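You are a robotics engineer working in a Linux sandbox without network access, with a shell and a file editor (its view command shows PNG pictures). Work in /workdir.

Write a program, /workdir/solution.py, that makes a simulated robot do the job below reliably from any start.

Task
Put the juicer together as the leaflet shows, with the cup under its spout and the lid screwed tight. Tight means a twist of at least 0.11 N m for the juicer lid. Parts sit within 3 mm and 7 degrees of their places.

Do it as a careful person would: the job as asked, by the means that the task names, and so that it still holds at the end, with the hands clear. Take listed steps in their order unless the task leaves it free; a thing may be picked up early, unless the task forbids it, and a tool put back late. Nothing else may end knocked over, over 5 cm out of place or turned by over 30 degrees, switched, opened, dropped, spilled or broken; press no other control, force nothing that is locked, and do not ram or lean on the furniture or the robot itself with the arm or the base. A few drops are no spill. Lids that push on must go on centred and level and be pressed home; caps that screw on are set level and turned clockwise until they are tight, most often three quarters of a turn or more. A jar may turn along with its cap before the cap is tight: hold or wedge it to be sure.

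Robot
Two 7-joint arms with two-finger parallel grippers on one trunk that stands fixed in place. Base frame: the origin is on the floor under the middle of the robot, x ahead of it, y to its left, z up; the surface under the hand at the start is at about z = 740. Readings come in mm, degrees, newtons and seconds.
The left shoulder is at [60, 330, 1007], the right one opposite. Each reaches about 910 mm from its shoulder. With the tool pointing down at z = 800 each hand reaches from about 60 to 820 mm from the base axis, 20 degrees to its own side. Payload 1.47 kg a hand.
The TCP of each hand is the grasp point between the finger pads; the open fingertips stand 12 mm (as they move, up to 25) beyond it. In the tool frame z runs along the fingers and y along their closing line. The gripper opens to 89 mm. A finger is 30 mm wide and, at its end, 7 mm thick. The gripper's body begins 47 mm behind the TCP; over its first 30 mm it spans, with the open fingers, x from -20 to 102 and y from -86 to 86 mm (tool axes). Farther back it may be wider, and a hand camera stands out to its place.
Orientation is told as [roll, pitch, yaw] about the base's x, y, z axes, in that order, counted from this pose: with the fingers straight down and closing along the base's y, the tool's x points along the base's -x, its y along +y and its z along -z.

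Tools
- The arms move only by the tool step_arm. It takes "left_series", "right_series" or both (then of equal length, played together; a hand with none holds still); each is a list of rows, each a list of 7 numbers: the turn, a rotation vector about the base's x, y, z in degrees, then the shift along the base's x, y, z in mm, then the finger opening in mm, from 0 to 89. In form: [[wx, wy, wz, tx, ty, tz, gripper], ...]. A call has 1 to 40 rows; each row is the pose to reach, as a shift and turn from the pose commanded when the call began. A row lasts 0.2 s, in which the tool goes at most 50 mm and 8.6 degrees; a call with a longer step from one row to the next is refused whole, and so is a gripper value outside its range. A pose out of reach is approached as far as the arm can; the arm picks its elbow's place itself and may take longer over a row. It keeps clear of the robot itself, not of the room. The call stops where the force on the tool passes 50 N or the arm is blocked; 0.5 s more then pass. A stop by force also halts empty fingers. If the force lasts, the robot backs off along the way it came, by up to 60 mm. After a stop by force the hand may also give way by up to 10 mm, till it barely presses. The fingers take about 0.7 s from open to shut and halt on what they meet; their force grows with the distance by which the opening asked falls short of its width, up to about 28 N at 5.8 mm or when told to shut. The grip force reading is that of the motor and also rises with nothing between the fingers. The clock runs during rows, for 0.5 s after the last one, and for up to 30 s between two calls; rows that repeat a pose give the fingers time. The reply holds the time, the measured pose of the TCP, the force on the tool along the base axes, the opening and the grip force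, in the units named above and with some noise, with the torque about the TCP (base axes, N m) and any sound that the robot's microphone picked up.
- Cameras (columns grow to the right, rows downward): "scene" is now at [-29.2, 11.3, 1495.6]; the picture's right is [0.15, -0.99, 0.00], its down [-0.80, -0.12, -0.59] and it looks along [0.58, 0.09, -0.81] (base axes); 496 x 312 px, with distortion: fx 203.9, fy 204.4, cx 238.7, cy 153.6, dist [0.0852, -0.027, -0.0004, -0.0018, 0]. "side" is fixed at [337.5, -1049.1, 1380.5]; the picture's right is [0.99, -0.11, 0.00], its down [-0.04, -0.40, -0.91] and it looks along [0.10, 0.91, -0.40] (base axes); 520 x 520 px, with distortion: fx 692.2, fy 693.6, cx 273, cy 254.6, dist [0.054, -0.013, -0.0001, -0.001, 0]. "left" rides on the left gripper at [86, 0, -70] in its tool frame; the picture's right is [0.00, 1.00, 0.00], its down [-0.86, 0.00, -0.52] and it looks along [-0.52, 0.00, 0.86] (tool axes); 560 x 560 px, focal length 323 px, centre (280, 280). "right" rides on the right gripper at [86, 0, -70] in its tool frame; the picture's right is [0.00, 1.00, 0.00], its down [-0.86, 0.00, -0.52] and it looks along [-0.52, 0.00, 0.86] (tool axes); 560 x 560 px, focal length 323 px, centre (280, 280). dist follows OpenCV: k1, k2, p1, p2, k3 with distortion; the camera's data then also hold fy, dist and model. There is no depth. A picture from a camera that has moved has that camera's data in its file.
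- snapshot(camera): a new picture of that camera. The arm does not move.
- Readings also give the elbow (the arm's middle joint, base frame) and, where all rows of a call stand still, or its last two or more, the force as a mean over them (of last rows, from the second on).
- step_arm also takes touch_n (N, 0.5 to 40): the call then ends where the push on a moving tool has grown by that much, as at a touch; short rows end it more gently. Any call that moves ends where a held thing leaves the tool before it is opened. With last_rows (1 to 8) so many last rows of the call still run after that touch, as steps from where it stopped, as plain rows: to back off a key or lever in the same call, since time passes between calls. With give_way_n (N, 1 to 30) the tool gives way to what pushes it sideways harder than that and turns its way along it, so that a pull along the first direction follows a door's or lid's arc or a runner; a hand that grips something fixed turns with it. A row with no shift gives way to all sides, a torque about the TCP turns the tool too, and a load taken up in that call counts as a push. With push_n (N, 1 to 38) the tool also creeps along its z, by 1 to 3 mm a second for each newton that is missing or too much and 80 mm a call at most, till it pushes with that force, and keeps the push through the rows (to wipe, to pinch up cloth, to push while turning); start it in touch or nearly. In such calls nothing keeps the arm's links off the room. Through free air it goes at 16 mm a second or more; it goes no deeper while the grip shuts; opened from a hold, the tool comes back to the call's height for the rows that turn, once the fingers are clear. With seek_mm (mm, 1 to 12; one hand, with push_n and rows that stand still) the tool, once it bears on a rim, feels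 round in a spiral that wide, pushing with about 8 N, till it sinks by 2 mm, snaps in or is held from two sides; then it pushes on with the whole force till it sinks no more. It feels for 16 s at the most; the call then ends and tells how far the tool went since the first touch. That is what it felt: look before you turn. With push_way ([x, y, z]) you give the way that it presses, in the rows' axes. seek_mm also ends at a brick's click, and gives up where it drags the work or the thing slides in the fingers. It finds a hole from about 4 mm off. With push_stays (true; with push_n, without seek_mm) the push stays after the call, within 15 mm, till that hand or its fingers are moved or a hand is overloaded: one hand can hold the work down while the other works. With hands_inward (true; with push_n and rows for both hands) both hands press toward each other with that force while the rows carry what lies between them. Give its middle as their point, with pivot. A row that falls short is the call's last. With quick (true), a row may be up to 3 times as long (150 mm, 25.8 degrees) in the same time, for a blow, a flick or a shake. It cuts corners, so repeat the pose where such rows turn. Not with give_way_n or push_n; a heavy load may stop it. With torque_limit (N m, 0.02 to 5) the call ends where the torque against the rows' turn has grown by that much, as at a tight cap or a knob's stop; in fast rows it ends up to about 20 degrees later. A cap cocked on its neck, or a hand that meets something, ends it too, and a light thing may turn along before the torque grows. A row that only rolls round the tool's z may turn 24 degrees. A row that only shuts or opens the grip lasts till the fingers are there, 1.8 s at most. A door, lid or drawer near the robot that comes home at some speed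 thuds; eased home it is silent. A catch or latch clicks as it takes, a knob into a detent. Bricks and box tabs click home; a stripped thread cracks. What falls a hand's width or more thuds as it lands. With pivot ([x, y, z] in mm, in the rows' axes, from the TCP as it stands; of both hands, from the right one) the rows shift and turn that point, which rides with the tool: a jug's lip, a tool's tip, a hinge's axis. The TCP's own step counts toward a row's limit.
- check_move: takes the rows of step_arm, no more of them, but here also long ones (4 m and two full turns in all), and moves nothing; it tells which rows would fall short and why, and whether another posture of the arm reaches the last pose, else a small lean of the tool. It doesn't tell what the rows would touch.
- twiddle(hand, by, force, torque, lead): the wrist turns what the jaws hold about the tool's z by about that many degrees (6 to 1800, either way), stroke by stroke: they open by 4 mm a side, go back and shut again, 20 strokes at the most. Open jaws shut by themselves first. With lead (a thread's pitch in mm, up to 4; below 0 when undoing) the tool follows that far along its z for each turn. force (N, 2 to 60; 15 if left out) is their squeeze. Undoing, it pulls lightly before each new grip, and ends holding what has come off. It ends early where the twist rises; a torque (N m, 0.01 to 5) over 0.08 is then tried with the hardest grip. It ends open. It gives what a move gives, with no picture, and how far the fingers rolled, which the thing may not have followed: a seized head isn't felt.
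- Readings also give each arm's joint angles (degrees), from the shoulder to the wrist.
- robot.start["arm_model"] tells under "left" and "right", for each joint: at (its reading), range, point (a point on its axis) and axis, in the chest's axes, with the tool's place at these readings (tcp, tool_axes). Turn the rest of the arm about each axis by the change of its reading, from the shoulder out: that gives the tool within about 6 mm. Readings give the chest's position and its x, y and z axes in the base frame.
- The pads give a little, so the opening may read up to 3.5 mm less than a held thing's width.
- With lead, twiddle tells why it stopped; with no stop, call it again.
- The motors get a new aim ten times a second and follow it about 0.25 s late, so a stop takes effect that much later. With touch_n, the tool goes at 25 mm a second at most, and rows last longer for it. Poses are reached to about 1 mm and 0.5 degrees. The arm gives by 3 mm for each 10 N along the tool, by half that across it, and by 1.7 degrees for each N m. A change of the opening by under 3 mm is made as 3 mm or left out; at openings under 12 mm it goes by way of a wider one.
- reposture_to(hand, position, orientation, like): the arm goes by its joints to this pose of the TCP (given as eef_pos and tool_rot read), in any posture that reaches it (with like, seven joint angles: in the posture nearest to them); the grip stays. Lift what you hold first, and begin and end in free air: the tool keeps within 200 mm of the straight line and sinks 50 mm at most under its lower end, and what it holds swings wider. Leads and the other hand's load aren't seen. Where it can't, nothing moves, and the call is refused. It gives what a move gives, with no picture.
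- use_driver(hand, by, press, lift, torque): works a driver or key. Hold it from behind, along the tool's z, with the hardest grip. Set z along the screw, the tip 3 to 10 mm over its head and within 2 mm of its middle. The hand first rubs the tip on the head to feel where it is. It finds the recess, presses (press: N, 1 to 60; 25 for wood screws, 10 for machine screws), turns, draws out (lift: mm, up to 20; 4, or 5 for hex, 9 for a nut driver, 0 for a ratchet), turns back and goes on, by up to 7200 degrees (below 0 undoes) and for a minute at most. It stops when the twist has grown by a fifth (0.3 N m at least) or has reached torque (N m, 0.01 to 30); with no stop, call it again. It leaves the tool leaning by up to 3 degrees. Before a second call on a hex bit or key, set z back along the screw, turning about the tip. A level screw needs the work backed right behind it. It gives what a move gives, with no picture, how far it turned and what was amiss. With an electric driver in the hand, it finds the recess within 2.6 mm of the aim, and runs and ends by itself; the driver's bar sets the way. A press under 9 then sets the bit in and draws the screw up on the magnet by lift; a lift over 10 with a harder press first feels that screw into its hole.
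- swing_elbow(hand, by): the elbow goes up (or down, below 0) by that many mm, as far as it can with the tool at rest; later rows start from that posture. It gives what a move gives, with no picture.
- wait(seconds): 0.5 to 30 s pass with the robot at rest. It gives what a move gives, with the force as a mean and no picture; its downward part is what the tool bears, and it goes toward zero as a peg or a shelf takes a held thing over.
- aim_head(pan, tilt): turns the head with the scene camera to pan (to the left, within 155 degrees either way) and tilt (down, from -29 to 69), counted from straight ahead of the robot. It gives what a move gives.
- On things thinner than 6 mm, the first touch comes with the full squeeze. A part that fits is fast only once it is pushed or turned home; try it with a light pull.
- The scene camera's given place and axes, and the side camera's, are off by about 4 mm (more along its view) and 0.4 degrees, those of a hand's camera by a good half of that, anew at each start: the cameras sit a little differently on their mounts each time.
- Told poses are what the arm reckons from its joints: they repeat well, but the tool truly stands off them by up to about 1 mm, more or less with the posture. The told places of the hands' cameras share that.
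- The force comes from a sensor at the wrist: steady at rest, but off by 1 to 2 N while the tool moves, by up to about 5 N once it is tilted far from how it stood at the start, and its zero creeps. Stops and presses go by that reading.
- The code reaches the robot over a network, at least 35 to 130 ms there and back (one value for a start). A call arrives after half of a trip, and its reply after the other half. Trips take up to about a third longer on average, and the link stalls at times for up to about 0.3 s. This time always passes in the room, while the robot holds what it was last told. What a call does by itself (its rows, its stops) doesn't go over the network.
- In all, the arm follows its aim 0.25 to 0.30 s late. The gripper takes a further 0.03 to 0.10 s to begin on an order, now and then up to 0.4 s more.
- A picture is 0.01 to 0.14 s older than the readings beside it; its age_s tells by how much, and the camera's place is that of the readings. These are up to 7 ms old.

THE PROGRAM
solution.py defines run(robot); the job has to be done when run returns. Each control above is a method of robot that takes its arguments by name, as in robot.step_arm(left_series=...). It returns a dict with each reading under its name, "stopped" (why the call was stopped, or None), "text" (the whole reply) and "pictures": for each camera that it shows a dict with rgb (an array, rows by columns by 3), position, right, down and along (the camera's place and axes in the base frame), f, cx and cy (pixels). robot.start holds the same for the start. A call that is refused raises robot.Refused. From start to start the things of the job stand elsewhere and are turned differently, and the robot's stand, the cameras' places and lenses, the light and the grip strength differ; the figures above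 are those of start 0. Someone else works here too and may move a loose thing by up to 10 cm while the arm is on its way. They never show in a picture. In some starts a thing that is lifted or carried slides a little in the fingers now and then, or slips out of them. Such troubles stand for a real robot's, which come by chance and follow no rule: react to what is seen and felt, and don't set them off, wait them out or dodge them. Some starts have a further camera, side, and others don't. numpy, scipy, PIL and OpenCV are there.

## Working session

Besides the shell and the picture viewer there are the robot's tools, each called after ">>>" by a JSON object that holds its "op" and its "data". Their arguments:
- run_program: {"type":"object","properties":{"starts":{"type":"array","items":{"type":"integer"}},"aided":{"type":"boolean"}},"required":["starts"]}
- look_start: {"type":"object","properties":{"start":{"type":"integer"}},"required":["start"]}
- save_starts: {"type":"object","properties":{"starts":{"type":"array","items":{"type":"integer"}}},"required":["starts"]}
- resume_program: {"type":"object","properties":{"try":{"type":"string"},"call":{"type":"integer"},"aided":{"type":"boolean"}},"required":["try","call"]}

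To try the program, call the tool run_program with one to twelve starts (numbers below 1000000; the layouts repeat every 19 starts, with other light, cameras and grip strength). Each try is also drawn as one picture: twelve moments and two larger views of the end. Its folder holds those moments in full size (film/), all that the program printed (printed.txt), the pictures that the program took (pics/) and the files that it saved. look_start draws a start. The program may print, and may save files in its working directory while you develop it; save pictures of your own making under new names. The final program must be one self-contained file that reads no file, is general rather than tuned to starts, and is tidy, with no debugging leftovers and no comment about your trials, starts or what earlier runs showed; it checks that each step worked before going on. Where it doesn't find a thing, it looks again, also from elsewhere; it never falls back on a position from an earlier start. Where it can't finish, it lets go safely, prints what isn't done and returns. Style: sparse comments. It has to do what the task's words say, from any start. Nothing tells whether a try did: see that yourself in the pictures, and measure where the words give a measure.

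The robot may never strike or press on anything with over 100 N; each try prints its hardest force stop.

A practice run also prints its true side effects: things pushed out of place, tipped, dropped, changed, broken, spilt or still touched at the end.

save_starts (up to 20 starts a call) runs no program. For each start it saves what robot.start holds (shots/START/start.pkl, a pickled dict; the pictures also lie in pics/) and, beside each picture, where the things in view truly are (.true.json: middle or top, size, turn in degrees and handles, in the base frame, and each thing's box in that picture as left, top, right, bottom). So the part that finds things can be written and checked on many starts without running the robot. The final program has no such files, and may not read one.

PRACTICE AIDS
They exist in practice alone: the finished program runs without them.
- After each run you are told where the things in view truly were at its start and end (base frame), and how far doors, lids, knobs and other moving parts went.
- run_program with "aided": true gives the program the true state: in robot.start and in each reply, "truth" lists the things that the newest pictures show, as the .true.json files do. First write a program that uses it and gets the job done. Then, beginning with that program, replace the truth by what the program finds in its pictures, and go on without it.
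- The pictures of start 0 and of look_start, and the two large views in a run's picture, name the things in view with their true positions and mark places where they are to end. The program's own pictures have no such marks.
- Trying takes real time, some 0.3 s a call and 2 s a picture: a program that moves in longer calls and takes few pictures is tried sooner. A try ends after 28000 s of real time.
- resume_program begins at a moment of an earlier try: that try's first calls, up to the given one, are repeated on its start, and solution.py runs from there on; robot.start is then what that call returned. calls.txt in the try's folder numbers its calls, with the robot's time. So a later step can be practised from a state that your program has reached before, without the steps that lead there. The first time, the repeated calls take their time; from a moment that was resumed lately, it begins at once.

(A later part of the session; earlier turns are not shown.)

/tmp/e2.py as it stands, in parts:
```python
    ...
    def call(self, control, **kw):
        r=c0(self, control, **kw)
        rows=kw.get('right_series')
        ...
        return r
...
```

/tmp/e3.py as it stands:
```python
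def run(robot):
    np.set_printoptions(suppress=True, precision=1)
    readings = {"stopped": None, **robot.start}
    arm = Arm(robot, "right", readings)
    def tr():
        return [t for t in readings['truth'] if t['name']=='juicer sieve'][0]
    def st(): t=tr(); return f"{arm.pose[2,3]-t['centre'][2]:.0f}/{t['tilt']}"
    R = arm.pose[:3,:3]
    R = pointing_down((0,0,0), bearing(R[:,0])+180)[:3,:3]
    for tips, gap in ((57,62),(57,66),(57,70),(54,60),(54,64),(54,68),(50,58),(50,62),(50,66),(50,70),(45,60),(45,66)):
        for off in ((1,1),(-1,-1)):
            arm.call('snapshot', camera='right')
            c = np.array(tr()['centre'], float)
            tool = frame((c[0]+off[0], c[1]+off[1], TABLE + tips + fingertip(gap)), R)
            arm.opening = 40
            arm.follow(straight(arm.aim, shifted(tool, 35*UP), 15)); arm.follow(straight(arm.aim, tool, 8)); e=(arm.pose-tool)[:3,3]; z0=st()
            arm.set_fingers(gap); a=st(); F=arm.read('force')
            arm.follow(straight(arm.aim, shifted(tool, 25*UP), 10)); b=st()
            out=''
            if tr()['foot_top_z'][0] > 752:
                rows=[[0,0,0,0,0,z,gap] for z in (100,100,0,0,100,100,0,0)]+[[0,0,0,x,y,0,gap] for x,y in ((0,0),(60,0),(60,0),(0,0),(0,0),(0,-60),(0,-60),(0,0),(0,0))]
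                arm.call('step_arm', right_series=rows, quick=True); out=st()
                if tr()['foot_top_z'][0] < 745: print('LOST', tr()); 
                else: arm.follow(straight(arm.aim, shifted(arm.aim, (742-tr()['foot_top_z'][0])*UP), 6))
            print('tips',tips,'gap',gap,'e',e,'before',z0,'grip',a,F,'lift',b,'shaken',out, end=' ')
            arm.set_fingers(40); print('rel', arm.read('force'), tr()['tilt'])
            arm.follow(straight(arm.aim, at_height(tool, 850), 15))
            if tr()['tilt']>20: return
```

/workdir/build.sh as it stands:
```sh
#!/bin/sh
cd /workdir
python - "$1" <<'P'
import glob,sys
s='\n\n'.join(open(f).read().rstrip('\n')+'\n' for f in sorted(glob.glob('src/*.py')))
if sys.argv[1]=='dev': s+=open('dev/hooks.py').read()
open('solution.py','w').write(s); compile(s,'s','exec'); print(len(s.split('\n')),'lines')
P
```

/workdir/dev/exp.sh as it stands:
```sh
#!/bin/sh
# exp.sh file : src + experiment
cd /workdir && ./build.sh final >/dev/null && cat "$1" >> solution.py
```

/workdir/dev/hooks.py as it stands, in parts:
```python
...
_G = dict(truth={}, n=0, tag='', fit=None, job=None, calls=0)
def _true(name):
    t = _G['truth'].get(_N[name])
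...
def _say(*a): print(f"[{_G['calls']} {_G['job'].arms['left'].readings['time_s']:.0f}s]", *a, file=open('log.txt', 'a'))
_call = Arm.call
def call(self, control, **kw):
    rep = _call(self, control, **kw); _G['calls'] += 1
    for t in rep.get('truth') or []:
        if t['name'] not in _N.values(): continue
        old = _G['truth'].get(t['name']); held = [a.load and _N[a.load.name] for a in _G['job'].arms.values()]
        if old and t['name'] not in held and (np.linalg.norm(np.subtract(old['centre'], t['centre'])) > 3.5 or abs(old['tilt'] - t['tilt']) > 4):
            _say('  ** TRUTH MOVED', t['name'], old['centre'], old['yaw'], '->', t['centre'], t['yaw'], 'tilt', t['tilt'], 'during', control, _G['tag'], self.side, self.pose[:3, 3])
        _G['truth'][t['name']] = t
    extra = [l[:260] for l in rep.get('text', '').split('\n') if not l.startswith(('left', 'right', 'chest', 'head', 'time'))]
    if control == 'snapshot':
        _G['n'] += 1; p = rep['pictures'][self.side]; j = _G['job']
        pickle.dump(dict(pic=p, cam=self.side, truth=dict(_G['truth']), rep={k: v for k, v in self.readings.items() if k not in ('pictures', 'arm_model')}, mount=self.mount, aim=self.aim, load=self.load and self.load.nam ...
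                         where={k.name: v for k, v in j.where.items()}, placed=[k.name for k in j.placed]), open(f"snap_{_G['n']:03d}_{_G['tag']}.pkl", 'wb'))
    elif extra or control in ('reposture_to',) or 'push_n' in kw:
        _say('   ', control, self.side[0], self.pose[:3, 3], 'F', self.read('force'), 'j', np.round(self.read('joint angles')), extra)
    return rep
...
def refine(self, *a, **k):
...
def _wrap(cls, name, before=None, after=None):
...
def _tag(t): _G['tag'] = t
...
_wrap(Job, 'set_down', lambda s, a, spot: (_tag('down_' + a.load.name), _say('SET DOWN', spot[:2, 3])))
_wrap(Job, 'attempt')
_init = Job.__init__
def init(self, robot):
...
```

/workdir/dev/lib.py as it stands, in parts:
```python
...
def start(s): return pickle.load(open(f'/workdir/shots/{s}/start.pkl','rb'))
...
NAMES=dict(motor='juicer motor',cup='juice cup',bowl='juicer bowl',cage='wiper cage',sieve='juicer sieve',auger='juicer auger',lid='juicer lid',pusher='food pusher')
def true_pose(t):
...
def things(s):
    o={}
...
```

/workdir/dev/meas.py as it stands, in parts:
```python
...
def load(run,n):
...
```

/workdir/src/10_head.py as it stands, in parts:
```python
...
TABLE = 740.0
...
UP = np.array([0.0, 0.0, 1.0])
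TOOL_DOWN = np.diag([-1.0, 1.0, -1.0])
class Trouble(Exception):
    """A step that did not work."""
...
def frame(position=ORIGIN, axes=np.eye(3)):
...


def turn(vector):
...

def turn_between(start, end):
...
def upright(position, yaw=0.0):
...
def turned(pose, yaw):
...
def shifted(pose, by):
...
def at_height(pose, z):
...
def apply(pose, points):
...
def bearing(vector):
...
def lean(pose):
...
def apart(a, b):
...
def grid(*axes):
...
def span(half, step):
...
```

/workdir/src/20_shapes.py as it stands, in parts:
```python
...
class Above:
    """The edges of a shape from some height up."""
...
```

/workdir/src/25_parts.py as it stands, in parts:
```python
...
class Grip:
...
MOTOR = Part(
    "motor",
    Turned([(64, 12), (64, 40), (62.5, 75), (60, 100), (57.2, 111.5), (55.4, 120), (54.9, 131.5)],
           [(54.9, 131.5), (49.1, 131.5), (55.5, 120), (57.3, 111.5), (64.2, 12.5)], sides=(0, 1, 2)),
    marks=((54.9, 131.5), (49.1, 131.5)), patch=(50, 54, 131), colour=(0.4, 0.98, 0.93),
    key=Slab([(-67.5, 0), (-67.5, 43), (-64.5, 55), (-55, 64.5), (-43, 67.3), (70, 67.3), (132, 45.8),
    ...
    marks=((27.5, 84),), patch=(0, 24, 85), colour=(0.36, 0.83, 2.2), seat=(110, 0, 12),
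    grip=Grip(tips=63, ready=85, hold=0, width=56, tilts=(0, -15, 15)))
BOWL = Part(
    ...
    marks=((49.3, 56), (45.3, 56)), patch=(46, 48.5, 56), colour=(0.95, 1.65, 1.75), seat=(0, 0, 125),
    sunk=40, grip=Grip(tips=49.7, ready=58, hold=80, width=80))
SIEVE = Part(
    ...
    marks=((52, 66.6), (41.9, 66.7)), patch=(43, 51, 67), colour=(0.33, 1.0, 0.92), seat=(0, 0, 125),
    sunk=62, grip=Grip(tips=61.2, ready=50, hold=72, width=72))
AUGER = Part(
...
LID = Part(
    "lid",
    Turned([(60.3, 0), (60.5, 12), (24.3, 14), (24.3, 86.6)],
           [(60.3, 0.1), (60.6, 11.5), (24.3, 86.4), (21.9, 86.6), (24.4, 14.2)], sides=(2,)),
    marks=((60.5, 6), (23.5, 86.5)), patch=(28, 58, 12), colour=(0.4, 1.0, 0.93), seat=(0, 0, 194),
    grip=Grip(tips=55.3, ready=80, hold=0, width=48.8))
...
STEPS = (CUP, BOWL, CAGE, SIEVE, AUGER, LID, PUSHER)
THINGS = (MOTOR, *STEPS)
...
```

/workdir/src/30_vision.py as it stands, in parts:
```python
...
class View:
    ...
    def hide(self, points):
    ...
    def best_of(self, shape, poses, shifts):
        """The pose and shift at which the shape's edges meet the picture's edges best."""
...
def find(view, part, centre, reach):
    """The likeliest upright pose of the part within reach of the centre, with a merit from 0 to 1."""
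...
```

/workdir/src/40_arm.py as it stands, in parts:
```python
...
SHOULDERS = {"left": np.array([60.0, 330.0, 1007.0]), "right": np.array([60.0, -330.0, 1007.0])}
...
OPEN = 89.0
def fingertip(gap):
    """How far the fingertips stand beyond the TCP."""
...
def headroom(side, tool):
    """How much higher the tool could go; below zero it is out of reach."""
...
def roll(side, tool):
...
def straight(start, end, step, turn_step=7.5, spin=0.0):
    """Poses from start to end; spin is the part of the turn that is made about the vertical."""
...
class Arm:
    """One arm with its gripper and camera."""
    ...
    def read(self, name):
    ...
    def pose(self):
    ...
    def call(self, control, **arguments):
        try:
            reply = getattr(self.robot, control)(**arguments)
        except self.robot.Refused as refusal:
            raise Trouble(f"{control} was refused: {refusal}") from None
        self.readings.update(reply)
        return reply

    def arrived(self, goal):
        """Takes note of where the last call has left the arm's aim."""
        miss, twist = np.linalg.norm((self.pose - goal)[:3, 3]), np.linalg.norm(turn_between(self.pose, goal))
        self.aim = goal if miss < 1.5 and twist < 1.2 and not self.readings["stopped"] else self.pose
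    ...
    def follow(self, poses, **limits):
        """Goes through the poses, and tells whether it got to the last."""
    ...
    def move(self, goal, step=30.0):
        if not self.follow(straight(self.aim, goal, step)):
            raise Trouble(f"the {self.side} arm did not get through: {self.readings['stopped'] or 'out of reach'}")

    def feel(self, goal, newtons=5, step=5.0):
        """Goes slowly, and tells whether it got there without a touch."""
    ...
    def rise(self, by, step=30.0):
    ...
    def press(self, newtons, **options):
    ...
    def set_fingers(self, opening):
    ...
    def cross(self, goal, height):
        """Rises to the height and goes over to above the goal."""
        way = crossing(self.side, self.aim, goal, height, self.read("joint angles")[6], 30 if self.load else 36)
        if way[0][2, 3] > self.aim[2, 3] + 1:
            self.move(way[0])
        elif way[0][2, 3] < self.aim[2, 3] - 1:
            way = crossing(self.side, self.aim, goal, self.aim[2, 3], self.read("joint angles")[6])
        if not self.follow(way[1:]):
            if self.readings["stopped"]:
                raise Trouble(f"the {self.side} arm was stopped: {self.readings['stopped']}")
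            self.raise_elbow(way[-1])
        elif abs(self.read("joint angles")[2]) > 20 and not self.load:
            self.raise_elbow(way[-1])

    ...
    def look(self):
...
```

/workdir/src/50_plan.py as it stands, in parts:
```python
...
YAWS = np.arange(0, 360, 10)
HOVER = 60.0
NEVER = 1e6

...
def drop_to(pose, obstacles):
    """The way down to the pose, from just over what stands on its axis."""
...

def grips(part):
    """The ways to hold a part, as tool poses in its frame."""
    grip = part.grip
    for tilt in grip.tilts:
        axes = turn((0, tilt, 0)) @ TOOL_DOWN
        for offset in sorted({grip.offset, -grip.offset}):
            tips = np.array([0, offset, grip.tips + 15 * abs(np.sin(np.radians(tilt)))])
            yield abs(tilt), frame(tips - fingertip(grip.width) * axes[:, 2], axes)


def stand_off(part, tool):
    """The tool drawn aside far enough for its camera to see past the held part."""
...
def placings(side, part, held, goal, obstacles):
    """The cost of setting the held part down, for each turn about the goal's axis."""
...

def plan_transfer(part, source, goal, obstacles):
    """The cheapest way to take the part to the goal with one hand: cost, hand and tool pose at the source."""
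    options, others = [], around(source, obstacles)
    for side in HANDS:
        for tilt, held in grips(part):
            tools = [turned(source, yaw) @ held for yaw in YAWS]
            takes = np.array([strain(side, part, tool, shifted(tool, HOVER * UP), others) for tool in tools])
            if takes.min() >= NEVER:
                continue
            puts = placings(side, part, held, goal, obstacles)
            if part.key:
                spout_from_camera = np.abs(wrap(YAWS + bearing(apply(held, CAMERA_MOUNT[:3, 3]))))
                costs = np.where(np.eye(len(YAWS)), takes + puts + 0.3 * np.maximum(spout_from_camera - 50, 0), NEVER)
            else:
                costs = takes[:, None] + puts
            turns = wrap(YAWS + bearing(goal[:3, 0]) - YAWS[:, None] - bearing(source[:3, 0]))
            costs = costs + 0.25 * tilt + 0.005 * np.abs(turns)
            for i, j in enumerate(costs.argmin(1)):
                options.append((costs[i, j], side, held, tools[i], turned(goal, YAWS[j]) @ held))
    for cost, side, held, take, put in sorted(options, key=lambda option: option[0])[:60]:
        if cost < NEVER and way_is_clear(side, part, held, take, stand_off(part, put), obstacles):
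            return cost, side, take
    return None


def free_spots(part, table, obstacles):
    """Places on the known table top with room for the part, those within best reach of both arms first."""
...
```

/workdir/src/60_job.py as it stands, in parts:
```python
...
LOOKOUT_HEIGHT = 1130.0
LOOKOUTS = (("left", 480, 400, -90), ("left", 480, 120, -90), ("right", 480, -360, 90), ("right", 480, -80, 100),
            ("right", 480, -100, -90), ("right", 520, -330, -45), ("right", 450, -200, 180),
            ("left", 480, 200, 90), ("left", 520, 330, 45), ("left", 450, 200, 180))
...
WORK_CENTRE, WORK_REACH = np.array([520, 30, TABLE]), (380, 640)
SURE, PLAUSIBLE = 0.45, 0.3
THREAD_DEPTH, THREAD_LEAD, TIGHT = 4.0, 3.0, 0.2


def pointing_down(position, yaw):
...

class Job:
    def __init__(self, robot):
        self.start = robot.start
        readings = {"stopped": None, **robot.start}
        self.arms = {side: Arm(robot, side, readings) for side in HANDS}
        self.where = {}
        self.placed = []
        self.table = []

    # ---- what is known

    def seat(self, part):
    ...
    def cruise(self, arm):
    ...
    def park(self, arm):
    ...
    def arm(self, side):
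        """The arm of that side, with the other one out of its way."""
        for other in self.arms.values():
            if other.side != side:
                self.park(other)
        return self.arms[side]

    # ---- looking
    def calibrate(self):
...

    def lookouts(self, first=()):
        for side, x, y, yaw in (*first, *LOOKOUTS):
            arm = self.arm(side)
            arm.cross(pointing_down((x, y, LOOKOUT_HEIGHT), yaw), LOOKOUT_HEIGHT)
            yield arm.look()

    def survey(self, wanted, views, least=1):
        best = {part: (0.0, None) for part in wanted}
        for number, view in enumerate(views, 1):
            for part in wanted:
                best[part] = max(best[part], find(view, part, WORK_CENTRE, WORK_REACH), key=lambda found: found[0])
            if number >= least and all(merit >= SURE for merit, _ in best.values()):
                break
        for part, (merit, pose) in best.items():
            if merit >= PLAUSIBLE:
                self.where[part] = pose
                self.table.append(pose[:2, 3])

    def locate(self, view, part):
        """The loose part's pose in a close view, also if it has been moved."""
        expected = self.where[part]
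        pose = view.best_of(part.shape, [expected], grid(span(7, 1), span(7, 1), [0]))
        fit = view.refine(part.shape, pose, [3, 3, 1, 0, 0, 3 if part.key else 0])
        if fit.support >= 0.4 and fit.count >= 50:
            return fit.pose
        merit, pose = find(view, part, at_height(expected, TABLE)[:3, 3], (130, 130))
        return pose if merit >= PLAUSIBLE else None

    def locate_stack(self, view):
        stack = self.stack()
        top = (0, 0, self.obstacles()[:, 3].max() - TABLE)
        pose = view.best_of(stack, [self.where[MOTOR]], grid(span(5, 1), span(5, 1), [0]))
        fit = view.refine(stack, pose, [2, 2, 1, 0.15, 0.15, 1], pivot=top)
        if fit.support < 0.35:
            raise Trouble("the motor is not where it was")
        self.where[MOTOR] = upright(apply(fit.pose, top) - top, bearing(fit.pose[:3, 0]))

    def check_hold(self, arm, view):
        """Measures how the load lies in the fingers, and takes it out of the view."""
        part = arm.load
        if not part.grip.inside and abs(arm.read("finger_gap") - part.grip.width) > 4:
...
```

>>> {"op": "resume_program", "data": {"try": "012_start0", "call": 101, "aided": true}}

```text
start 0: the program ran to its end; ended at 515 s after 216 calls; force stops 0; side effects: none; picture: runs/017_start0/film.png
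truly, at the start (base frame, mm): juicer motor middle [583.0, 166.0, 816.0], turned 15.0 degrees; juice cup middle [530.0, -259.0, 782.0], turned -52.0 degrees; juicer bowl middle [576.0, 374.0, 782.0], turned -98.0 degrees; wiper cage middle [389.0, 101.0, 768.0], turned -178.0 degrees; juicer sieve middle [640.0, -125.0, 774.0], turned -145.0 degrees; juicer auger middle [363.0, 249.0, 778.0], turned 169.0 degrees; food pusher middle [384.0, -33.0, 786.0], turned -19.0 degrees; juicer lid middle [373.0, -218.0, 783.0], turned -33.0 degrees
truly, at the end (base frame, mm): juicer motor middle [583.0, 166.0, 816.0], turned 15.0 degrees; juice cup middle [650.0, 185.0, 794.0], turned -126.0 degrees; juicer bowl middle [567.0, 162.0, 902.0], turned 14.0 degrees; wiper cage middle [544.0, 157.0, 893.0], turned -163.0 degrees; juicer sieve middle [644.0, -103.0, 774.0], turned -145.0 degrees; juicer auger middle [363.0, 249.0, 778.0], turned 169.0 degrees; food pusher middle [384.0, -33.0, 786.0], turned -19.0 degrees; juicer lid middle [373.0, -218.0, 783.0], turned -33.0 degrees; carrying handle middle [395.0, 685.0, 830.0], turned -90.0 degrees; juicer leaflet middle [890.0, 163.0, 873.0], turned -83.0 degrees; lolly stick middle [445.0, 685.0, 809.0], turned -90.0 degrees; lolly stick middle [505.0, 685.0, 809.0], turned -90.0 degrees; lolly stick middle [565.0, 685.0, 809.0], turned -90.0 degrees
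0.0, -1.0] lift 40/2 shaken 40/2 rel [0.1, -0.1, -0.1] 0
tips 57 gap 66 e [0.2 0.2 0.1] before 42/0 grip 40/1 [0.2, 0.0, -0.8] lift 39/1 shaken 40/1 rel [0.2, 0.0, 0.1] 0
tips 57 gap 70 e [0.6 0.2 0.3] before 42/0 grip 38/2 [0.1, -0.1, -0.8] lift 38/2 shaken 38/2 rel [0.1, -0.1, 0.1] 0
tips 57 gap 70 e [0.2 0.6 0.1] before 42/0 grip 37/1 [0.2, -0.1, -0.7] lift 38/1 shaken 38/1 rel [0.1, 0.1, 0.1] 0
tips 54 gap 60 e [0.4 0.4 0.1] before 41/0 grip 40/1 [0.1, 0.0, -0.7] lift 40/1 shaken 40/1 rel [0.1, 0.0, 0.2] 0
tips 54 gap 60 e [ 0.5 -0.2  0. ] before 41/0 grip 39/1 [0.1, 0.1, -0.7] lift 40/1 shaken 40/1 rel [0.3, 0.0, 0.3] 0
tips 54 gap 64 e [0.  0.4 0.1] before 40/0 grip 38/2 [0.2, 0.0, -0.8] lift 38/2 shaken 38/2 rel [0.1, 0.2, 0.2] 0
tips 54 gap 64 e [ 0.3  0.4 -0. ] before 40/0 grip 38/1 [0.1, -0.1, -0.6] lift 38/1 shaken 38/1 rel [0.2, 0.0, 0.1] 0
tips 54 gap 68 e [0.5 0.7 0.2] before 39/0 grip 36/2 [0.1, -0.1, -0.8] lift 36/2 shaken 36/2 rel [0.2, 0.1, 0.1] 0
tips 54 gap 68 e [ 0.   0.2 -0.2] before 39/0 grip 36/2 [0.1, -0.1, -0.5] lift 36/2 shaken 36/2 rel [0.2, -0.2, 0.1] 0
tips 50 gap 58 e [ 0.   0.7 -0.4] before 37/0 grip 36/1 [0.1, -0.1, -0.7] lift 36/1 shaken 36/1 rel [0.2, 0.0, 0.2] 0
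tips 50 gap 58 e [0.4 0.2 0.7] before 38/0 grip 37/1 [0.0, 0.0, -0.6] lift 37/1 shaken 37/1 rel [0.0, -0.2, 0.2] 0
tips 50 gap 62 e [0.2 0.5 1.2] before 38/0 grip 35/1 [0.0, -0.1, -0.7] lift 35/1 shaken 35/1 rel [0.1, -0.1, 0.4] 0
tips 50 gap 62 e [0.  0.2 0.4] before 37/0 grip 35/1 [0.1, 0.0, -0.5] lift 35/1 shaken 35/1 rel [0.0, -0.1, 0.1] 0
tips 50 gap 66 e [0.5 0.3 0.7] before 36/0 grip 33/2 [0.0, -0.1, -0.7] lift 33/2 shaken 33/2 rel [0.1, -0.1, 0.3] 0
tips 50 gap 66 e [0.3 0.4 0.5] before 36/0 grip 34/2 [-0.1, -0.1, -0.4] lift 34/2 shaken 34/2 rel [-0.2, -0.1, 0.4] 0
tips 50 gap 70 e [0.3 0.6 0.8] before 35/0 grip 31/3 [-0.1, 0.1, -0.5] lift 30/3 shaken 32/3 rel [0.0, -0.1, 0.5] 0
tips 50 gap 70 e [0.7 0.4 1. ] before 35/0 grip 32/2 [0.1, 0.0, -0.4] lift 31/2 shaken 31/2 rel [0.2, -0.1, 0.3] 0
tips 45 gap 60 e [-0.1  0.3  0.2] before 32/0 grip 31/2 [0.1, -0.3, -0.5] lift 30/2 shaken 31/2 rel [0.1, -0.3, 0.4] 0
tips 45 gap 60 e [0.3 0.1 0. ] before 32/0 grip 31/2 [0.2, -0.2, -0.4] lift 30/2 shaken 30/2 rel [0.1, -0.2, 0.4] 0
tips 45 gap 66 e [ 0.5  0.3 -0.4] before 30/0 grip 27/2 [0.0, 0.0, -0.5] lift 27/2 shaken 27/2 rel [0.2, -0.2, 0.3] 0
tips 45 gap 66 e [-0.2 -0.5 -0.6] before 30/0 grip 26/3 [0.2, -0.3, -0.6] lift 27/3 shaken 26/3 rel [0.1, -0.2, 0.4] 0
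```

```bash
cd /workdir && cat $(ls -d runs/* | tail -1)/printed.txt | cut -c1-200 | head -12
```

```text
tips 57 gap 62 e [ 0.1  0.4 -0.1] before 43/0 grip 42/1 [0.3, -0.1, -0.9] lift 42/1 shaken 42/1 rel [0.2, -0.1, 0.0] 0
tips 57 gap 62 e [ 0.3 -0.1 -0.3] before 43/0 grip 42/0 [0.1, 0.0, -0.7] lift 42/0 shaken 42/0 rel [0.0, 0.1, -0.1] 0
tips 57 gap 66 e [0.4 0.2 0.3] before 43/0 grip 41/2 [0.3, 0.0, -1.0] lift 40/2 shaken 40/2 rel [0.1, -0.1, -0.1] 0
tips 57 gap 66 e [0.2 0.2 0.1] before 42/0 grip 40/1 [0.2, 0.0, -0.8] lift 39/1 shaken 40/1 rel [0.2, 0.0, 0.1] 0
tips 57 gap 70 e [0.6 0.2 0.3] before 42/0 grip 38/2 [0.1, -0.1, -0.8] lift 38/2 shaken 38/2 rel [0.1, -0.1, 0.1] 0
tips 57 gap 70 e [0.2 0.6 0.1] before 42/0 grip 37/1 [0.2, -0.1, -0.7] lift 38/1 shaken 38/1 rel [0.1, 0.1, 0.1] 0
tips 54 gap 60 e [0.4 0.4 0.1] before 41/0 grip 40/1 [0.1, 0.0, -0.7] lift 40/1 shaken 40/1 rel [0.1, 0.0, 0.2] 0
tips 54 gap 60 e [ 0.5 -0.2  0. ] before 41/0 grip 39/1 [0.1, 0.1, -0.7] lift 40/1 shaken 40/1 rel [0.3, 0.0, 0.3] 0
tips 54 gap 64 e [0.  0.4 0.1] before 40/0 grip 38/2 [0.2, 0.0, -0.8] lift 38/2 shaken 38/2 rel [0.1, 0.2, 0.2] 0
tips 54 gap 64 e [ 0.3  0.4 -0. ] before 40/0 grip 38/1 [0.1, -0.1, -0.6] lift 38/1 shaken 38/1 rel [0.2, 0.0, 0.1] 0
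tips 54 gap 68 e [0.5 0.7 0.2] before 39/0 grip 36/2 [0.1, -0.1, -0.8] lift 36/2 shaken 36/2 rel [0.2, 0.1, 0.1] 0
tips 54 gap 68 e [ 0.   0.2 -0.2] before 39/0 grip 36/2 [0.1, -0.1, -0.5] lift 36/2 shaken 36/2 rel [0.2, -0.2, 0.1] 0
```

```bash
cd /workdir && python - <<'E'
s=open('/tmp/e3.py').read()
s=s.replace('"right"','"left"').replace("'right'","'left'").replace('right_series','left_series').replace('juicer sieve','wiper cage')
s=s.replace("((57,62),(57,66),(57,70),(54,60),(54,64),(54,68),(50,58),(50,62),(50,66),(50,70),(45,60),(45,66))","((53,76),(53,80),(51,72),(51,76),(51,80),(49,72),(49,76),(49,80),(46,72),(46,76),(46,80),(43,76))")
s=s.replace('= 40','= 54').replace('(40)','(54)')
s=s.replace("print('tips',tips,'gap',gap,'e',e,'before',z0,'grip',a,F,'lift',b,'shaken',out, end=' ')","print(tips,gap,'before',z0,'grip',a,F[2],'lift',b,'shaken',out, end=' ')").replace("print('rel', arm.read('force'), tr()['tilt'])","print('rel', arm.read('force')[2], tr()['tilt'])")
open('/tmp/e4.py','w').write(s)
E
dev/exp.sh /tmp/e4.py; sed -n 74,79p runs/012_start0/calls.txt
```

```text
74 134.7 s step_arm
75 135.8 s wait
76 135.9 s snapshot
77 137.4 s step_arm
78 139.6 s step_arm
79 141.1 s step_arm
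```

>>> {"op": "resume_program", "data": {"try": "012_start0", "call": 75, "aided": true}}

```text
start 0: the program ran to its end; ended at 460 s after 213 calls; force stops 0; side effects: none; picture: runs/018_start0/film.png
truly, at the start (base frame, mm): juicer motor middle [583.0, 166.0, 816.0], turned 15.0 degrees; juice cup middle [530.0, -259.0, 782.0], turned -52.0 degrees; juicer bowl middle [576.0, 374.0, 782.0], turned -98.0 degrees; wiper cage middle [389.0, 101.0, 768.0], turned -178.0 degrees; juicer sieve middle [640.0, -125.0, 774.0], turned -145.0 degrees; juicer auger middle [363.0, 249.0, 778.0], turned 169.0 degrees; food pusher middle [384.0, -33.0, 786.0], turned -19.0 degrees; juicer lid middle [373.0, -218.0, 783.0], turned -33.0 degrees
truly, at the end (base frame, mm): juicer motor middle [585.0, 167.0, 816.0], turned 15.0 degrees; juice cup middle [652.0, 185.0, 794.0], turned -126.0 degrees; juicer bowl middle [568.0, 162.0, 902.0], turned 13.0 degrees; wiper cage middle [421.0, 12.0, 768.0], turned 175.0 degrees; juicer sieve middle [640.0, -125.0, 774.0], turned -145.0 degrees; juicer auger middle [363.0, 249.0, 778.0], turned 169.0 degrees; food pusher middle [362.0, -90.0, 786.0], turned -64.0 degrees; juicer lid middle [373.0, -218.0, 783.0], turned -33.0 degrees
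53 76 before 43/0 grip 42/1 -0.1 lift 42/1 shaken 41/0 rel 0.4 0
53 76 before 41/0 grip 40/1 0.3 lift 41/1 shaken 42/3 rel 0.2 0
53 80 before 40/0 grip 37/0 -0.4 lift 37/0 shaken 37/0 rel 3.7 0
53 80 before 40/0 grip 38/3 0.2 lift 38/3 shaken 39/5 rel -0.1 0
LOST {'name': 'wiper cage', 'centre': [415.0, 95.0, 768.0], 'size': [99.0, 99.0, 56.0], 'yaw': -177.0, 'tilt': 0, 'foot_top_z': [740.0, 796.0]}
51 72 before 41/0 grip 41/0 0.1 lift 41/0 shaken 66/0 rel 0.2 0
LOST {'name': 'wiper cage', 'centre': [381.0, 67.0, 768.0], 'size': [99.0, 99.0, 56.0], 'yaw': -176.0, 'tilt': 0, 'foot_top_z': [740.0, 796.0]}
51 72 before 41/0 grip 41/0 -0.1 lift 40/0 shaken 66/0 rel 0.2 0
51 76 before 40/0 grip 40/0 0.0 lift 39/0 shaken 39/1 rel 0.5 0
51 76 before 40/0 grip 39/1 -0.2 lift 39/1 shaken 40/5 rel 0.2 0
51 80 before 39/0 grip 34/2 0.3 lift 34/2 shaken 34/2 rel 0.3 0
LOST {'name': 'wiper cage', 'centre': [426.0, 13.0, 768.0], 'size': [99.0, 99.0, 56.0], 'yaw': 179.0, 'tilt': 0, 'foot_top_z': [740.0, 796.0]}
51 80 before 38/0 grip 34/2 0.1 lift 33/2 shaken 64/0 rel 0.2 0
49 72 before 39/0 grip 37/0 -0.3 lift 36/0 shaken 37/0 rel 0.5 0
49 72 before 39/0 grip 37/0 -0.2 lift 38/0 shaken 38/0 rel 0.3 0
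49 76 before 38/0 grip 35/0 -0.5 lift 35/0 shaken 35/0 rel 0.1 0
49 76 before 38/0 grip 38/0 0.2 lift 38/0 shaken 39/0 rel 0.1 0
49 80 before 37/0 grip 31/5 -0.3 lift 32/5 shaken 32/5 rel 0.5 0
49 80 before 37/0 grip 32/5 -0.1 lift 32/5 shaken 32/5 rel 3.1 0
46 72 before 36/0 grip 34/0 0.1 lift 33/0 shaken 33/0 rel 0.0 0
46 72 before 36/0 grip 34/3 -0.3 lift 34/3 shaken 34/3 rel 0.0 0
46 76 before 34/0 grip 31/3 0.3 lift 31/3 shaken 31/4 rel 0.6 0
46 76 before 35/0 grip 31/4 0.0 lift 30/4 shaken 31/4 rel 0.1 0
46 80 before 33/0 grip 27/6 0.1 lift 28/6 shaken 27/6 rel 0.3 0
46 80 before 33/0 grip 29/6 -0.3 lift 29/6 shaken 29/6 rel 0.3 0
43 76 before 31/0 grip 28/0 -0.2 lift 28/0 shaken 28/0 rel 0.0 0
43 76 before 31/0 grip 28/4 0.2 lift 28/4 shaken 28/4 rel 0.4 0
```

```bash
cd /workdir && cat > /tmp/e5.py <<'E'

def run(robot):
    np.set_printoptions(suppress=True, precision=1)
    readings = {"stopped": None, **robot.start}
    arm = Arm(robot, "left", readings)
    def tr():
        return [t for t in readings['truth'] if t['name']=='wiper cage'][0]
    def st(): t=tr(); return f"{arm.pose[2,3]-t['centre'][2]:.0f}/{t['tilt']}"
    y0 = bearing(arm.pose[:3,0])+180
    home = None
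    for tips, gap in ((48.5,74),(46.5,73),(44,72)):
        print(tips, gap, end=': ')
        for dy in range(0,90,10):
            arm.call('snapshot', camera='left')
            c = np.array(tr()['centre'], float); home = c if home is None else home
            tool = pointing_down((c[0], c[1], TABLE + tips + fingertip(gap)), y0+dy)
            arm.opening = 54
            arm.follow(straight(arm.aim, shifted(tool, 30*UP), 15)); arm.follow(straight(arm.aim, tool, 8)); z0=st()
            arm.set_fingers(gap); a=st()
            arm.follow(straight(arm.aim, shifted(tool, (home-c)*[1,1,0]*0+25*UP), 10)); b=st()
            out=''
            if tr()['foot_top_z'][0] > 752:
                arm.follow(straight(arm.aim, shifted(tool, (home-c)*[1,1,0]+25*UP), 10))
                rows=[[0,0,0,0,0,z,gap] for z in (100,100,0,0,100,100,0,0)]
                arm.call('step_arm', left_series=rows, quick=True); out=st()
                if tr()['foot_top_z'][0] < 745: out+='LOST'
                else: arm.follow(straight(arm.aim, shifted(arm.aim, (741-tr()['foot_top_z'][0])*UP), 6))
            print(z0,b,out, end=' | ')
            arm.set_fingers(54)
            arm.follow(straight(arm.aim, at_height(arm.aim, 840), 15))
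            if tr()['tilt']>20: return
        print()
E
dev/exp.sh /tmp/e5.py
```

```text
(no output)
```

>>> {"op": "resume_program", "data": {"try": "012_start0", "call": 75, "aided": true}}

```text
start 0: the program ran to its end; ended at 482 s after 270 calls; force stops 0; side effects: none; picture: runs/019_start0/film.png
truly, at the start (base frame, mm): juicer motor middle [583.0, 166.0, 816.0], turned 15.0 degrees; juice cup middle [530.0, -259.0, 782.0], turned -52.0 degrees; juicer bowl middle [576.0, 374.0, 782.0], turned -98.0 degrees; wiper cage middle [389.0, 101.0, 768.0], turned -178.0 degrees; juicer sieve middle [640.0, -125.0, 774.0], turned -145.0 degrees; juicer auger middle [363.0, 249.0, 778.0], turned 169.0 degrees; food pusher middle [384.0, -33.0, 786.0], turned -19.0 degrees; juicer lid middle [373.0, -218.0, 783.0], turned -33.0 degrees
truly, at the end (base frame, mm): juicer motor middle [583.0, 166.0, 816.0], turned 15.0 degrees; juice cup middle [650.0, 185.0, 794.0], turned -126.0 degrees; juicer bowl middle [567.0, 162.0, 902.0], turned 14.0 degrees; wiper cage middle [388.0, 102.0, 768.0], turned -176.0 degrees; juicer sieve middle [640.0, -125.0, 774.0], turned -145.0 degrees; juicer auger middle [363.0, 249.0, 778.0], turned 169.0 degrees; food pusher middle [384.0, -33.0, 786.0], turned -19.0 degrees; juicer lid middle [373.0, -218.0, 783.0], turned -33.0 degrees
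48.5 74: 38/0 35/1 35/1 | 38/0 34/0 36/0 | 38/0 35/1 35/1 | 37/0 35/0 34/0 | 38/0 34/0 35/0 | 37/0 36/1 36/1 | 38/0 34/0 34/0 | 37/0 34/2 34/2 | 38/0 35/2 35/2 | 
46.5 73: 36/0 33/0 33/0 | 36/0 33/0 34/0 | 36/0 33/1 34/1 | 36/0 32/0 33/0 | 36/0 33/0 33/0 | 36/0 33/1 34/1 | 36/0 33/0 33/0 | 36/0 34/1 33/2 | 36/0 34/3 34/3 | 
44 72: 34/0 32/1 32/1 | 34/0 31/0 31/0 | 34/0 32/1 32/1 | 33/0 32/0 31/0 | 34/0 32/0 32/0 | 34/0 31/0 31/0 | 33/0 31/0 31/0 | 33/0 32/1 32/1 | 34/0 32/3 32/3 |
```

```bash
cd /workdir && python - <<'E'
exec(open('dev/lib.py').read())
np.set_printoptions(suppress=True,linewidth=200)
D={k:[] for k in NAMES}
for s in range(19):
    for t in things(s):
        if t['name'] in NAMES.values():
            k=[a for a,b in NAMES.items() if b==t['name']][0]
            p=true_pose(t)[:3,3]
            D[k].append(min(np.linalg.norm((p-a)[:2]) for a in SHOULDERS.values()))
for k in D: print(k,np.sort(D[k]).round().astype(int))
for tilt in (0,10,20,30,40):
    out=[]
    for r in range(600,1000,5):
        T=frame((60+r,330,830+60),turn((0,-tilt,0))@TOOL_DOWN)
        if headroom('left',T)>0: out=r
    print(tilt,out)
E
```

```text
motor [373 407 447 499 500 501 504 513 514 526 532 537 559 567 593 594 597 598 631]
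cup [449 455 475 485 492 503 527 530 536 548 549 561 593 596 608 615 621 703 731]
bowl [395 400 450 452 465 473 479 506 509 515 520 524 527 528 548 555 597 611 618]
cage [249 283 317 330 340 354 360 360 368 370 385 390 392 397 401 403 471 473 620]
sieve [444 472 500 502 513 531 539 563 576 578 591 594 595 609 615 623 629 637 659]
auger [236 242 296 301 308 311 314 319 340 342 349 359 369 372 377 380 432 461 676]
lid [256 263 263 283 319 324 330 332 338 364 365 390 401 403 417 423 438 448 478]
pusher [259 314 337 350 361 383 409 412 412 432 435 440 441 451 453 454 478 480 646]
0 700
10 745
20 785
30 825
40 855
```

```bash
cd /workdir && python - <<'E'
import re
def sub(f,a,b):
    s=open(f).read(); assert s.count(a)==1,(f,a,s.count(a)); open(f,'w').write(s.replace(a,b))
sub('src/25_parts.py',"Grip(tips=49.7, ready=58, hold=80, width=80)","Grip(tips=46, ready=54, hold=73, width=73)")
sub('src/25_parts.py',"Grip(tips=61.2, ready=50, hold=72, width=72)","Grip(tips=53, ready=44, hold=63, width=63)")
sub('src/25_parts.py',"tilts=(0, -15, 15)))","tilts=(0, -15, 15, -25, 25)))")
sub('src/40_arm.py','''        if not self.follow(straight(self.aim, goal, step)):
            raise Trouble(f"the {self.side} arm did not get through: {self.readings['stopped'] or 'out of reach'}")
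''','''        for _ in range(2):
            if self.follow(straight(self.aim, goal, step)):
                return
            if self.readings["stopped"]:
                raise Trouble(f"the {self.side} arm was stopped")
        raise Trouble(f"the {self.side} arm can't reach")
''')
sub('src/40_arm.py','''        self.readings.update(reply)
        return reply
''','''        self.readings.update(reply)
        if self.load and "left the tool" in (reply.get("stopped") or ""):
            part, self.load, self.aim = self.load, None, self.pose
            raise Trouble(f"the {part.name} slipped out of the fingers")
        return reply
''')
sub('src/40_arm.py','''raise Trouble(f"the {self.side} arm was stopped: {self.readings['stopped']}")''','''raise Trouble(f"the {self.side} arm was stopped")''')
sub('src/50_plan.py','''def grips(part):
    """The ways to hold a part, as tool poses in its frame."""
    grip = part.grip
    for tilt in grip.tilts:''','''def grips(part, tilts):
    """The ways to hold a part, as tool poses in its frame."""
    grip = part.grip
    for tilt in tilts:''')
sub('src/50_plan.py','def plan_transfer(part, source, goal, obstacles):','def plan_transfer(part, source, goal, obstacles, tilts):')
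sub('src/50_plan.py','in grips(part):','in grips(part, tilts):')
sub('src/50_plan.py','HOVER = 60.0\n','HOVER, NEAR = 60.0, 30.0\nFETCHING_TILTS = (0, -10, 10, -20, 20, -30, 30)\n')
s=open('src/60_job.py').read()
a=s.index('    def lookouts(self'); 
s=s[:a]+'''    def lookouts(self, first=()):
        for side, x, y, yaw in (*first, *LOOKOUTS):
            arm = self.arm(side)
            arm.opening = OPEN
            arm.cross(pointing_down((x, y, LOOKOUT_HEIGHT), yaw), LOOKOUT_HEIGHT)
            yield arm.look()

    def sort_out(self, sightings):
        """The best sighting of each part that isn't in the place of some other thing."""
        taken, found = list(self.where.items()), {}
        for merit, pose, part in sorted(sightings, key=lambda sighting: -sighting[0]):
            if part in found or merit < PLAUSIBLE:
                continue
            ruled_out = any(other is part and apart(pose, at) < 15 for other, at in self.mistaken)
            if not ruled_out and all(apart(pose, at) > max(part.body.radius, other.body.radius) for other, at in taken):
                found[part] = merit, pose
                taken.append((part, pose))
        return found

    def survey(self, wanted, views, least=1):
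        sightings, found = [], {}
        for number, view in enumerate(views, 1):
            sightings += [(*find(view, part, WORK_CENTRE, WORK_REACH), part) for part in wanted]
            found = self.sort_out(sightings)
            if number >= least and sum(merit >= SURE for merit, _ in found.values()) == len(wanted):
                break
        for part, (_, pose) in found.items():
            self.where[part] = at_height(pose, TABLE)
            self.table.append(pose[:2, 3])

    def locate(self, view, part):
        """The loose part's pose in a close view, also if it has been moved."""
        expected = self.where[part]
        pose = view.best_of(part.shape, [expected], grid(span(7, 1), span(7, 1), [0]))
        if not on_table(expected):
            fit = view.refine(part.shape, pose, [3, 3, 3, 3, 3, 3 if part.key else 0])
            return fit.pose if fit.support >= 0.3 else None
        fit = view.refine(part.shape, pose, [3, 3, 1, 0, 0, 3 if part.key else 0])
        if fit.support >= 0.35 and fit.count >= 50:
            return at_height(fit.pose, TABLE)
        merit, pose = find(view, part, expected[:3, 3], (130, 130))
        return at_height(pose, TABLE) if merit >= PLAUSIBLE else None

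    def locate_stack(self, view):
        stack = self.stack()
        top = (0, 0, self.obstacles()[:, 3].max() - TABLE)
        for yaws, reach, step in (([0], 5, 1), (span(15, 5), 110, 3)):
            pose = view.best_of(stack, [turned(self.where[MOTOR], yaw) for yaw in yaws],
                                grid(span(reach, step), span(reach, step), [0]))
            fit = view.refine(stack, pose, [2, 2, 1, 0.15, 0.15, step], pivot=top)
            if fit.support >= 0.35:
                self.where[MOTOR] = upright(apply(fit.pose, top) - top, bearing(fit.pose[:3, 0]))
                return
        raise Trouble("the motor is not where it was")

    def check_hold(self, arm, view):
        """Measures how the load lies in the fingers, and takes it out of the view."""
        part, pads = arm.load, fingertip(arm.load.grip.width) * UP - 8 * UP
        fits = []
        for swings, shifts in (([0], grid(span(2, 1), span(2, 1), np.arange(-5, 6))),
                               (span(24, 4), grid(span(10, 2), span(2, 2), np.arange(-8, 21, 2)))):
            poses = [arm.pose @ frame(pads, turn((0, swing, 0))) @ frame(-pads) @ arm.in_hand for swing in swings]
            pose = view.best_of(part.shape, poses, shifts @ arm.pose[:3, :3].T)
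            fits.append(view.refine(part.shape, pose, [1.5, 1.5, 3, 2, 2, 2 if part.key else 0],
                                    pivot=apply(np.linalg.inv(arm.in_hand), pads)))
        fit = fits[1] if fits[1].support > fits[0].support + 0.08 else fits[0]
        if fit.support < 0.3:
            if part.grip.inside or arm.read("finger_gap") < 1.5:
                arm.load = None
            raise Trouble(f"the {part.name} does not show in the fingers")
        arm.in_hand = np.linalg.inv(arm.pose) @ fit.pose
        view.hide(apply(fit.pose, 1.02 * part.body.cloud))

    # ---- handling

    def pick(self, part, side, tool):
        """Takes the part up, unless it turns out to stand elsewhere."""
        arm = self.arm(side)
        held = np.linalg.inv(self.where[part]) @ tool
        arm.opening = OPEN
        arm.cross(tool, max(self.cruise(arm), tool[2, 3] + HOVER))
        for height, tolerance in ((HOVER, 10), (NEAR, 3)):
            arm.move(shifted(tool, height * UP), step=height / 3)
            expected, pose = self.where[part], self.locate(arm.look(), part)
            if pose is None:
                self.mistaken.append((part, expected))
                raise Trouble(f"the {part.name} is not where it was")
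            self.where[part] = pose
            if apart(pose, expected) > tolerance or np.linalg.norm(turn_between(pose, expected)) > 10:
                return False
            tool, arm.opening = pose @ held, part.grip.ready
        if not arm.feel(tool):
            raise Trouble(f"the fingers met something over the {part.name}")
        arm.set_fingers(part.grip.hold)
        if not part.grip.inside and abs(arm.read("finger_gap") - part.grip.width) > 3:
            arm.set_fingers(part.grip.ready)
            raise Trouble(f"the fingers did not close on the {part.name}")
        arm.load, arm.in_hand = part, np.linalg.inv(arm.pose) @ pose
        arm.rise(drop_to(pose, self.obstacles(part)) + 15, step=10)
        self.check_hold(arm, arm.look())
        return True

    def tool_for(self, arm, goal):
        """The tool's pose that puts the load at the goal, a round one turned as it hangs."""
        if not arm.load.key:
            goal = upright(goal[:3, 3], bearing((arm.aim @ arm.in_hand)[:3, 0]))
        return goal @ np.linalg.inv(arm.in_hand)

    def carry(self, arm, goal):
        part, held = arm.load, np.linalg.inv(arm.in_hand)
        costs = placings(arm.side, part, held, goal, self.obstacles(part))
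        tools = [turned(goal, yaw) @ held for yaw in YAWS]
        costs += [0.005 * abs(roll(arm.side, tool) - arm.read("joint angles")[6]) for tool in tools]
        choice = 0 if part.key else costs.argmin()
        if costs[choice] >= NEVER:
            raise Trouble(f"the {part.name} can't be put down as it is held")
        arm.cross(stand_off(part, tools[choice]), self.cruise(arm))

    def let_go(self, arm):
        part, arm.load = arm.load, None
        self.where[part] = arm.pose @ arm.in_hand
        arm.set_fingers(part.grip.ready)
        arm.rise(35, step=7)
        arm.opening = OPEN
        arm.rise(35)

    def insert(self, arm):
        part = arm.load
        proud = THREAD_DEPTH if part is LID else 0.0
        for _ in range(6):
            view = arm.look()
            self.check_hold(arm, view)
            self.locate_stack(view)
            goal = shifted(self.seat(part), proud * UP)
            tool, drop = self.tool_for(arm, goal), drop_to(goal, self.obstacles(part))
            stand = shifted(stand_off(part, tool), drop * UP)
            if arm.aim[2, 3] > stand[2, 3] + 35 or apart(arm.aim, stand) > 10:
                arm.move(at_height(stand, max(arm.aim[2, 3], stand[2, 3])), step=10)
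                arm.feel(shifted(stand, min(10, headroom(arm.side, stand)) * UP), newtons=6)
                continue
            arm.move(at_height(tool, max(arm.aim[2, 3], stand[2, 3])), step=10)
            arm.feel(shifted(tool, (0 if part.grip.inside else -2) * UP))
            if arm.pose[2, 3] > tool[2, 3] + 2.5 and not part.grip.inside:
                arm.press(8, seek_mm=4)
            if arm.pose[2, 3] < tool[2, 3] + (8 if part.grip.inside else 2.5):
                return
            arm.rise(stand[2, 3] + 5 - arm.aim[2, 3], step=8)
            arm.move(at_height(stand, arm.aim[2, 3]), step=10)
        raise Trouble(f"the {part.name} does not go in")

    def tighten(self, arm):
        arm.press(6)
        for _ in range(3):
            reply = arm.call("twiddle", hand=arm.side, by=360, force=30, torque=TIGHT, lead=THREAD_LEAD)
            arm.aim = arm.pose
            if "torque asked for" in reply["text"]:
                return
        raise Trouble("the lid does not get tight")

    def check_seat(self, arm, part):
        view, seat = arm.look(), self.seat(part)
        shape, top = Above(part.shape, part.sunk), (0, 0, part.body.height)
        pose = view.best_of(shape, [self.where[part]], grid(span(3, 1), span(3, 1), span(6, 1)))
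        fit = view.refine(shape, pose, [2, 2, 3, 2, 2, 2 if part.key else 0], prior=self.where[part], pivot=top)
        self.where[part] = fit.pose
        if fit.support < 0.3:
            raise Trouble(f"the {part.name} does not show in its place")
        miss = apply(fit.pose, (0, 0, top[2] / 2)) - apply(seat, (0, 0, top[2] / 2))
        if np.hypot(*miss[:2]) > 2.7 or abs(miss[2]) > 4.5 or lean(fit.pose) > 5:
            print(f"The {part.name} sits {np.linalg.norm(miss):.1f} mm and {lean(fit.pose):.0f} degrees off.")
            return False
        return True

    def set_down(self, arm, spot):
        part = arm.load
        self.carry(arm, spot)
        self.check_hold(arm, arm.look())
        tool = self.tool_for(arm, spot)
        arm.move(at_height(tool, arm.aim[2, 3]))
        arm.feel(shifted(tool, (0 if part.grip.inside else -2) * UP))
        self.let_go(arm)
        self.where[part] = upright((*self.where[part][:2, 3], TABLE), bearing(self.where[part][:3, 0]))

    def hand_over(self, part):
        """Moves the part to a place on the table from which it can be taken to its seat."""
        obstacles, seat = self.obstacles(part), self.seat(part)
        for tilts in (part.grip.tilts, FETCHING_TILTS):
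            for place in free_spots(part, self.table, obstacles)[:30]:
                spot = upright(place, bearing(seat[:3, 0]))
                plan = (plan_transfer(part, spot, seat, obstacles, part.grip.tilts)
                        and plan_transfer(part, self.where[part], spot, obstacles, tilts))
                if plan:
                    if self.pick(part, *plan[1:]):
                        self.set_down(self.arms[plan[1]], spot)
                    return
        raise Trouble(f"no hand can bring the {part.name}")

    def attempt(self, part):
        """One go at a step; tells whether the part is now in its place."""
        if part not in self.where:
            self.survey([part], self.lookouts())
        if part not in self.where:
            self.mistaken.clear()
            raise Trouble(f"the {part.name} is not to be seen")
        plan = plan_transfer(part, self.where[part], self.seat(part), self.obstacles(part), part.grip.tilts)
        if plan is None:
            self.hand_over(part)
            return False
        if not self.pick(part, *plan[1:]):
            return False
        arm = self.arms[plan[1]]
        self.carry(arm, self.seat(part))
        self.insert(arm)
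        if part is LID:
            self.tighten(arm)
        self.let_go(arm)
        return self.check_seat(arm, part)

    # ---- when a step goes wrong

    def put_aside(self, arm):
        """Sets the load down on a free place of the table."""
        part, held = arm.load, np.linalg.inv(arm.in_hand)
        obstacles = self.obstacles(part)
        for place in free_spots(part, self.table, obstacles):
            costs = placings(arm.side, part, held, upright(place), obstacles)
            if costs.min() < NEVER:
                return self.set_down(arm, upright(place, YAWS[costs.argmin()]))
        raise Trouble(f"there is no room for the {part.name}")

    def recover(self, part):
        """Frees the hand, and looks from above it for the part."""
        arm = self.working
        if arm.load:
            return self.put_aside(arm)
        self.where.pop(part, None)
        arm.rise(min(35, self.cruise(arm) - arm.aim[2, 3]), step=7)
        arm.opening = OPEN
        arm.rise(max(self.cruise(arm) + 40 - arm.aim[2, 3], 2))
        self.survey([part], [arm.look()])

    def put_in(self, part):
        failed = False
        for _ in range(GOES):
            try:
                if failed:
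                    self.recover(part)
                failed = False
                if self.attempt(part):
                    return True
            except Trouble as trouble:
                print(f"Setback: {trouble}.")
                failed = True
        return False

    def assemble(self):
        self.calibrate()
        at_start = [arm.view(self.start["pictures"][side]) for side, arm in self.arms.items()]
        self.survey(THINGS, chain(at_start, self.lookouts()), least=5)
        if MOTOR not in self.where:
            raise Trouble("the motor is not to be seen")
        for part in STEPS:
            if not self.put_in(part):
                raise Trouble(f"the {part.name} could not be put in")
            self.placed.append(part)


def run(robot):
    job = Job(robot)
    try:
        job.assemble()
        for arm in job.arms.values():
            job.park(arm)
    except Trouble as trouble:
        print(f"Stopped: {trouble}.")
    missing = [part.name for part in STEPS if part not in job.placed]
    print(f"Not in place: {', '.join(missing)}." if missing else "The juicer is assembled and its lid is tight.")
'''
s=s.replace('''        self.table = []
''','''        self.table = []
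        self.mistaken = []
        self.working = self.arms["left"]
''',1).replace('''                self.park(other)
        return self.arms[side]''','''                self.park(other)
        self.working = self.arms[side]
        return self.working''').replace('''class Job:''','''def on_table(pose):
    return pose[2, 3] < TABLE + 6


class Job:''').replace("SURE, PLAUSIBLE = 0.45, 0.3\n","SURE, PLAUSIBLE = 0.45, 0.3\nGOES = 8\n")
open('src/60_job.py','w').write(s)
s=open('dev/hooks.py').read()
s=s.replace("_wrap(Job, 'attempt')","_wrap(Job, 'attempt')\n_wrap(Job, 'recover', lambda s, p: (_tag('recover_' + p.name), _say('RECOVER', p.name, s.working.load and 'held', s.working.pose[:3, 3], 'true', _true(p.name) and _true(p.name)[1])))")
s=s.replace("    rep = _call(self, control, **kw); _G['calls'] += 1\n","""    _G['calls'] += 1
    try: rep = _call(self, control, **kw)
    except Trouble as t:
        _say('  ** CALL', control, t, 'at', self.pose[:3, 3], self.readings['text'][-300:].split('\\n')[-1]); raise
""")
open('dev/hooks.py','w').write(s)
E
./build.sh dev; grep -n "run_program\|Each try" /dev/null; cat runs/012_start5/printed.txt
```

```text
1228 lines
Stopped: the left arm did not get through: stopped in row 5 (left hand): the held thing left the tool; the commanded pose is now the measured one.
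Not in place: bowl, cage, sieve, auger, lid, pusher.
real 96 cpu 19
```

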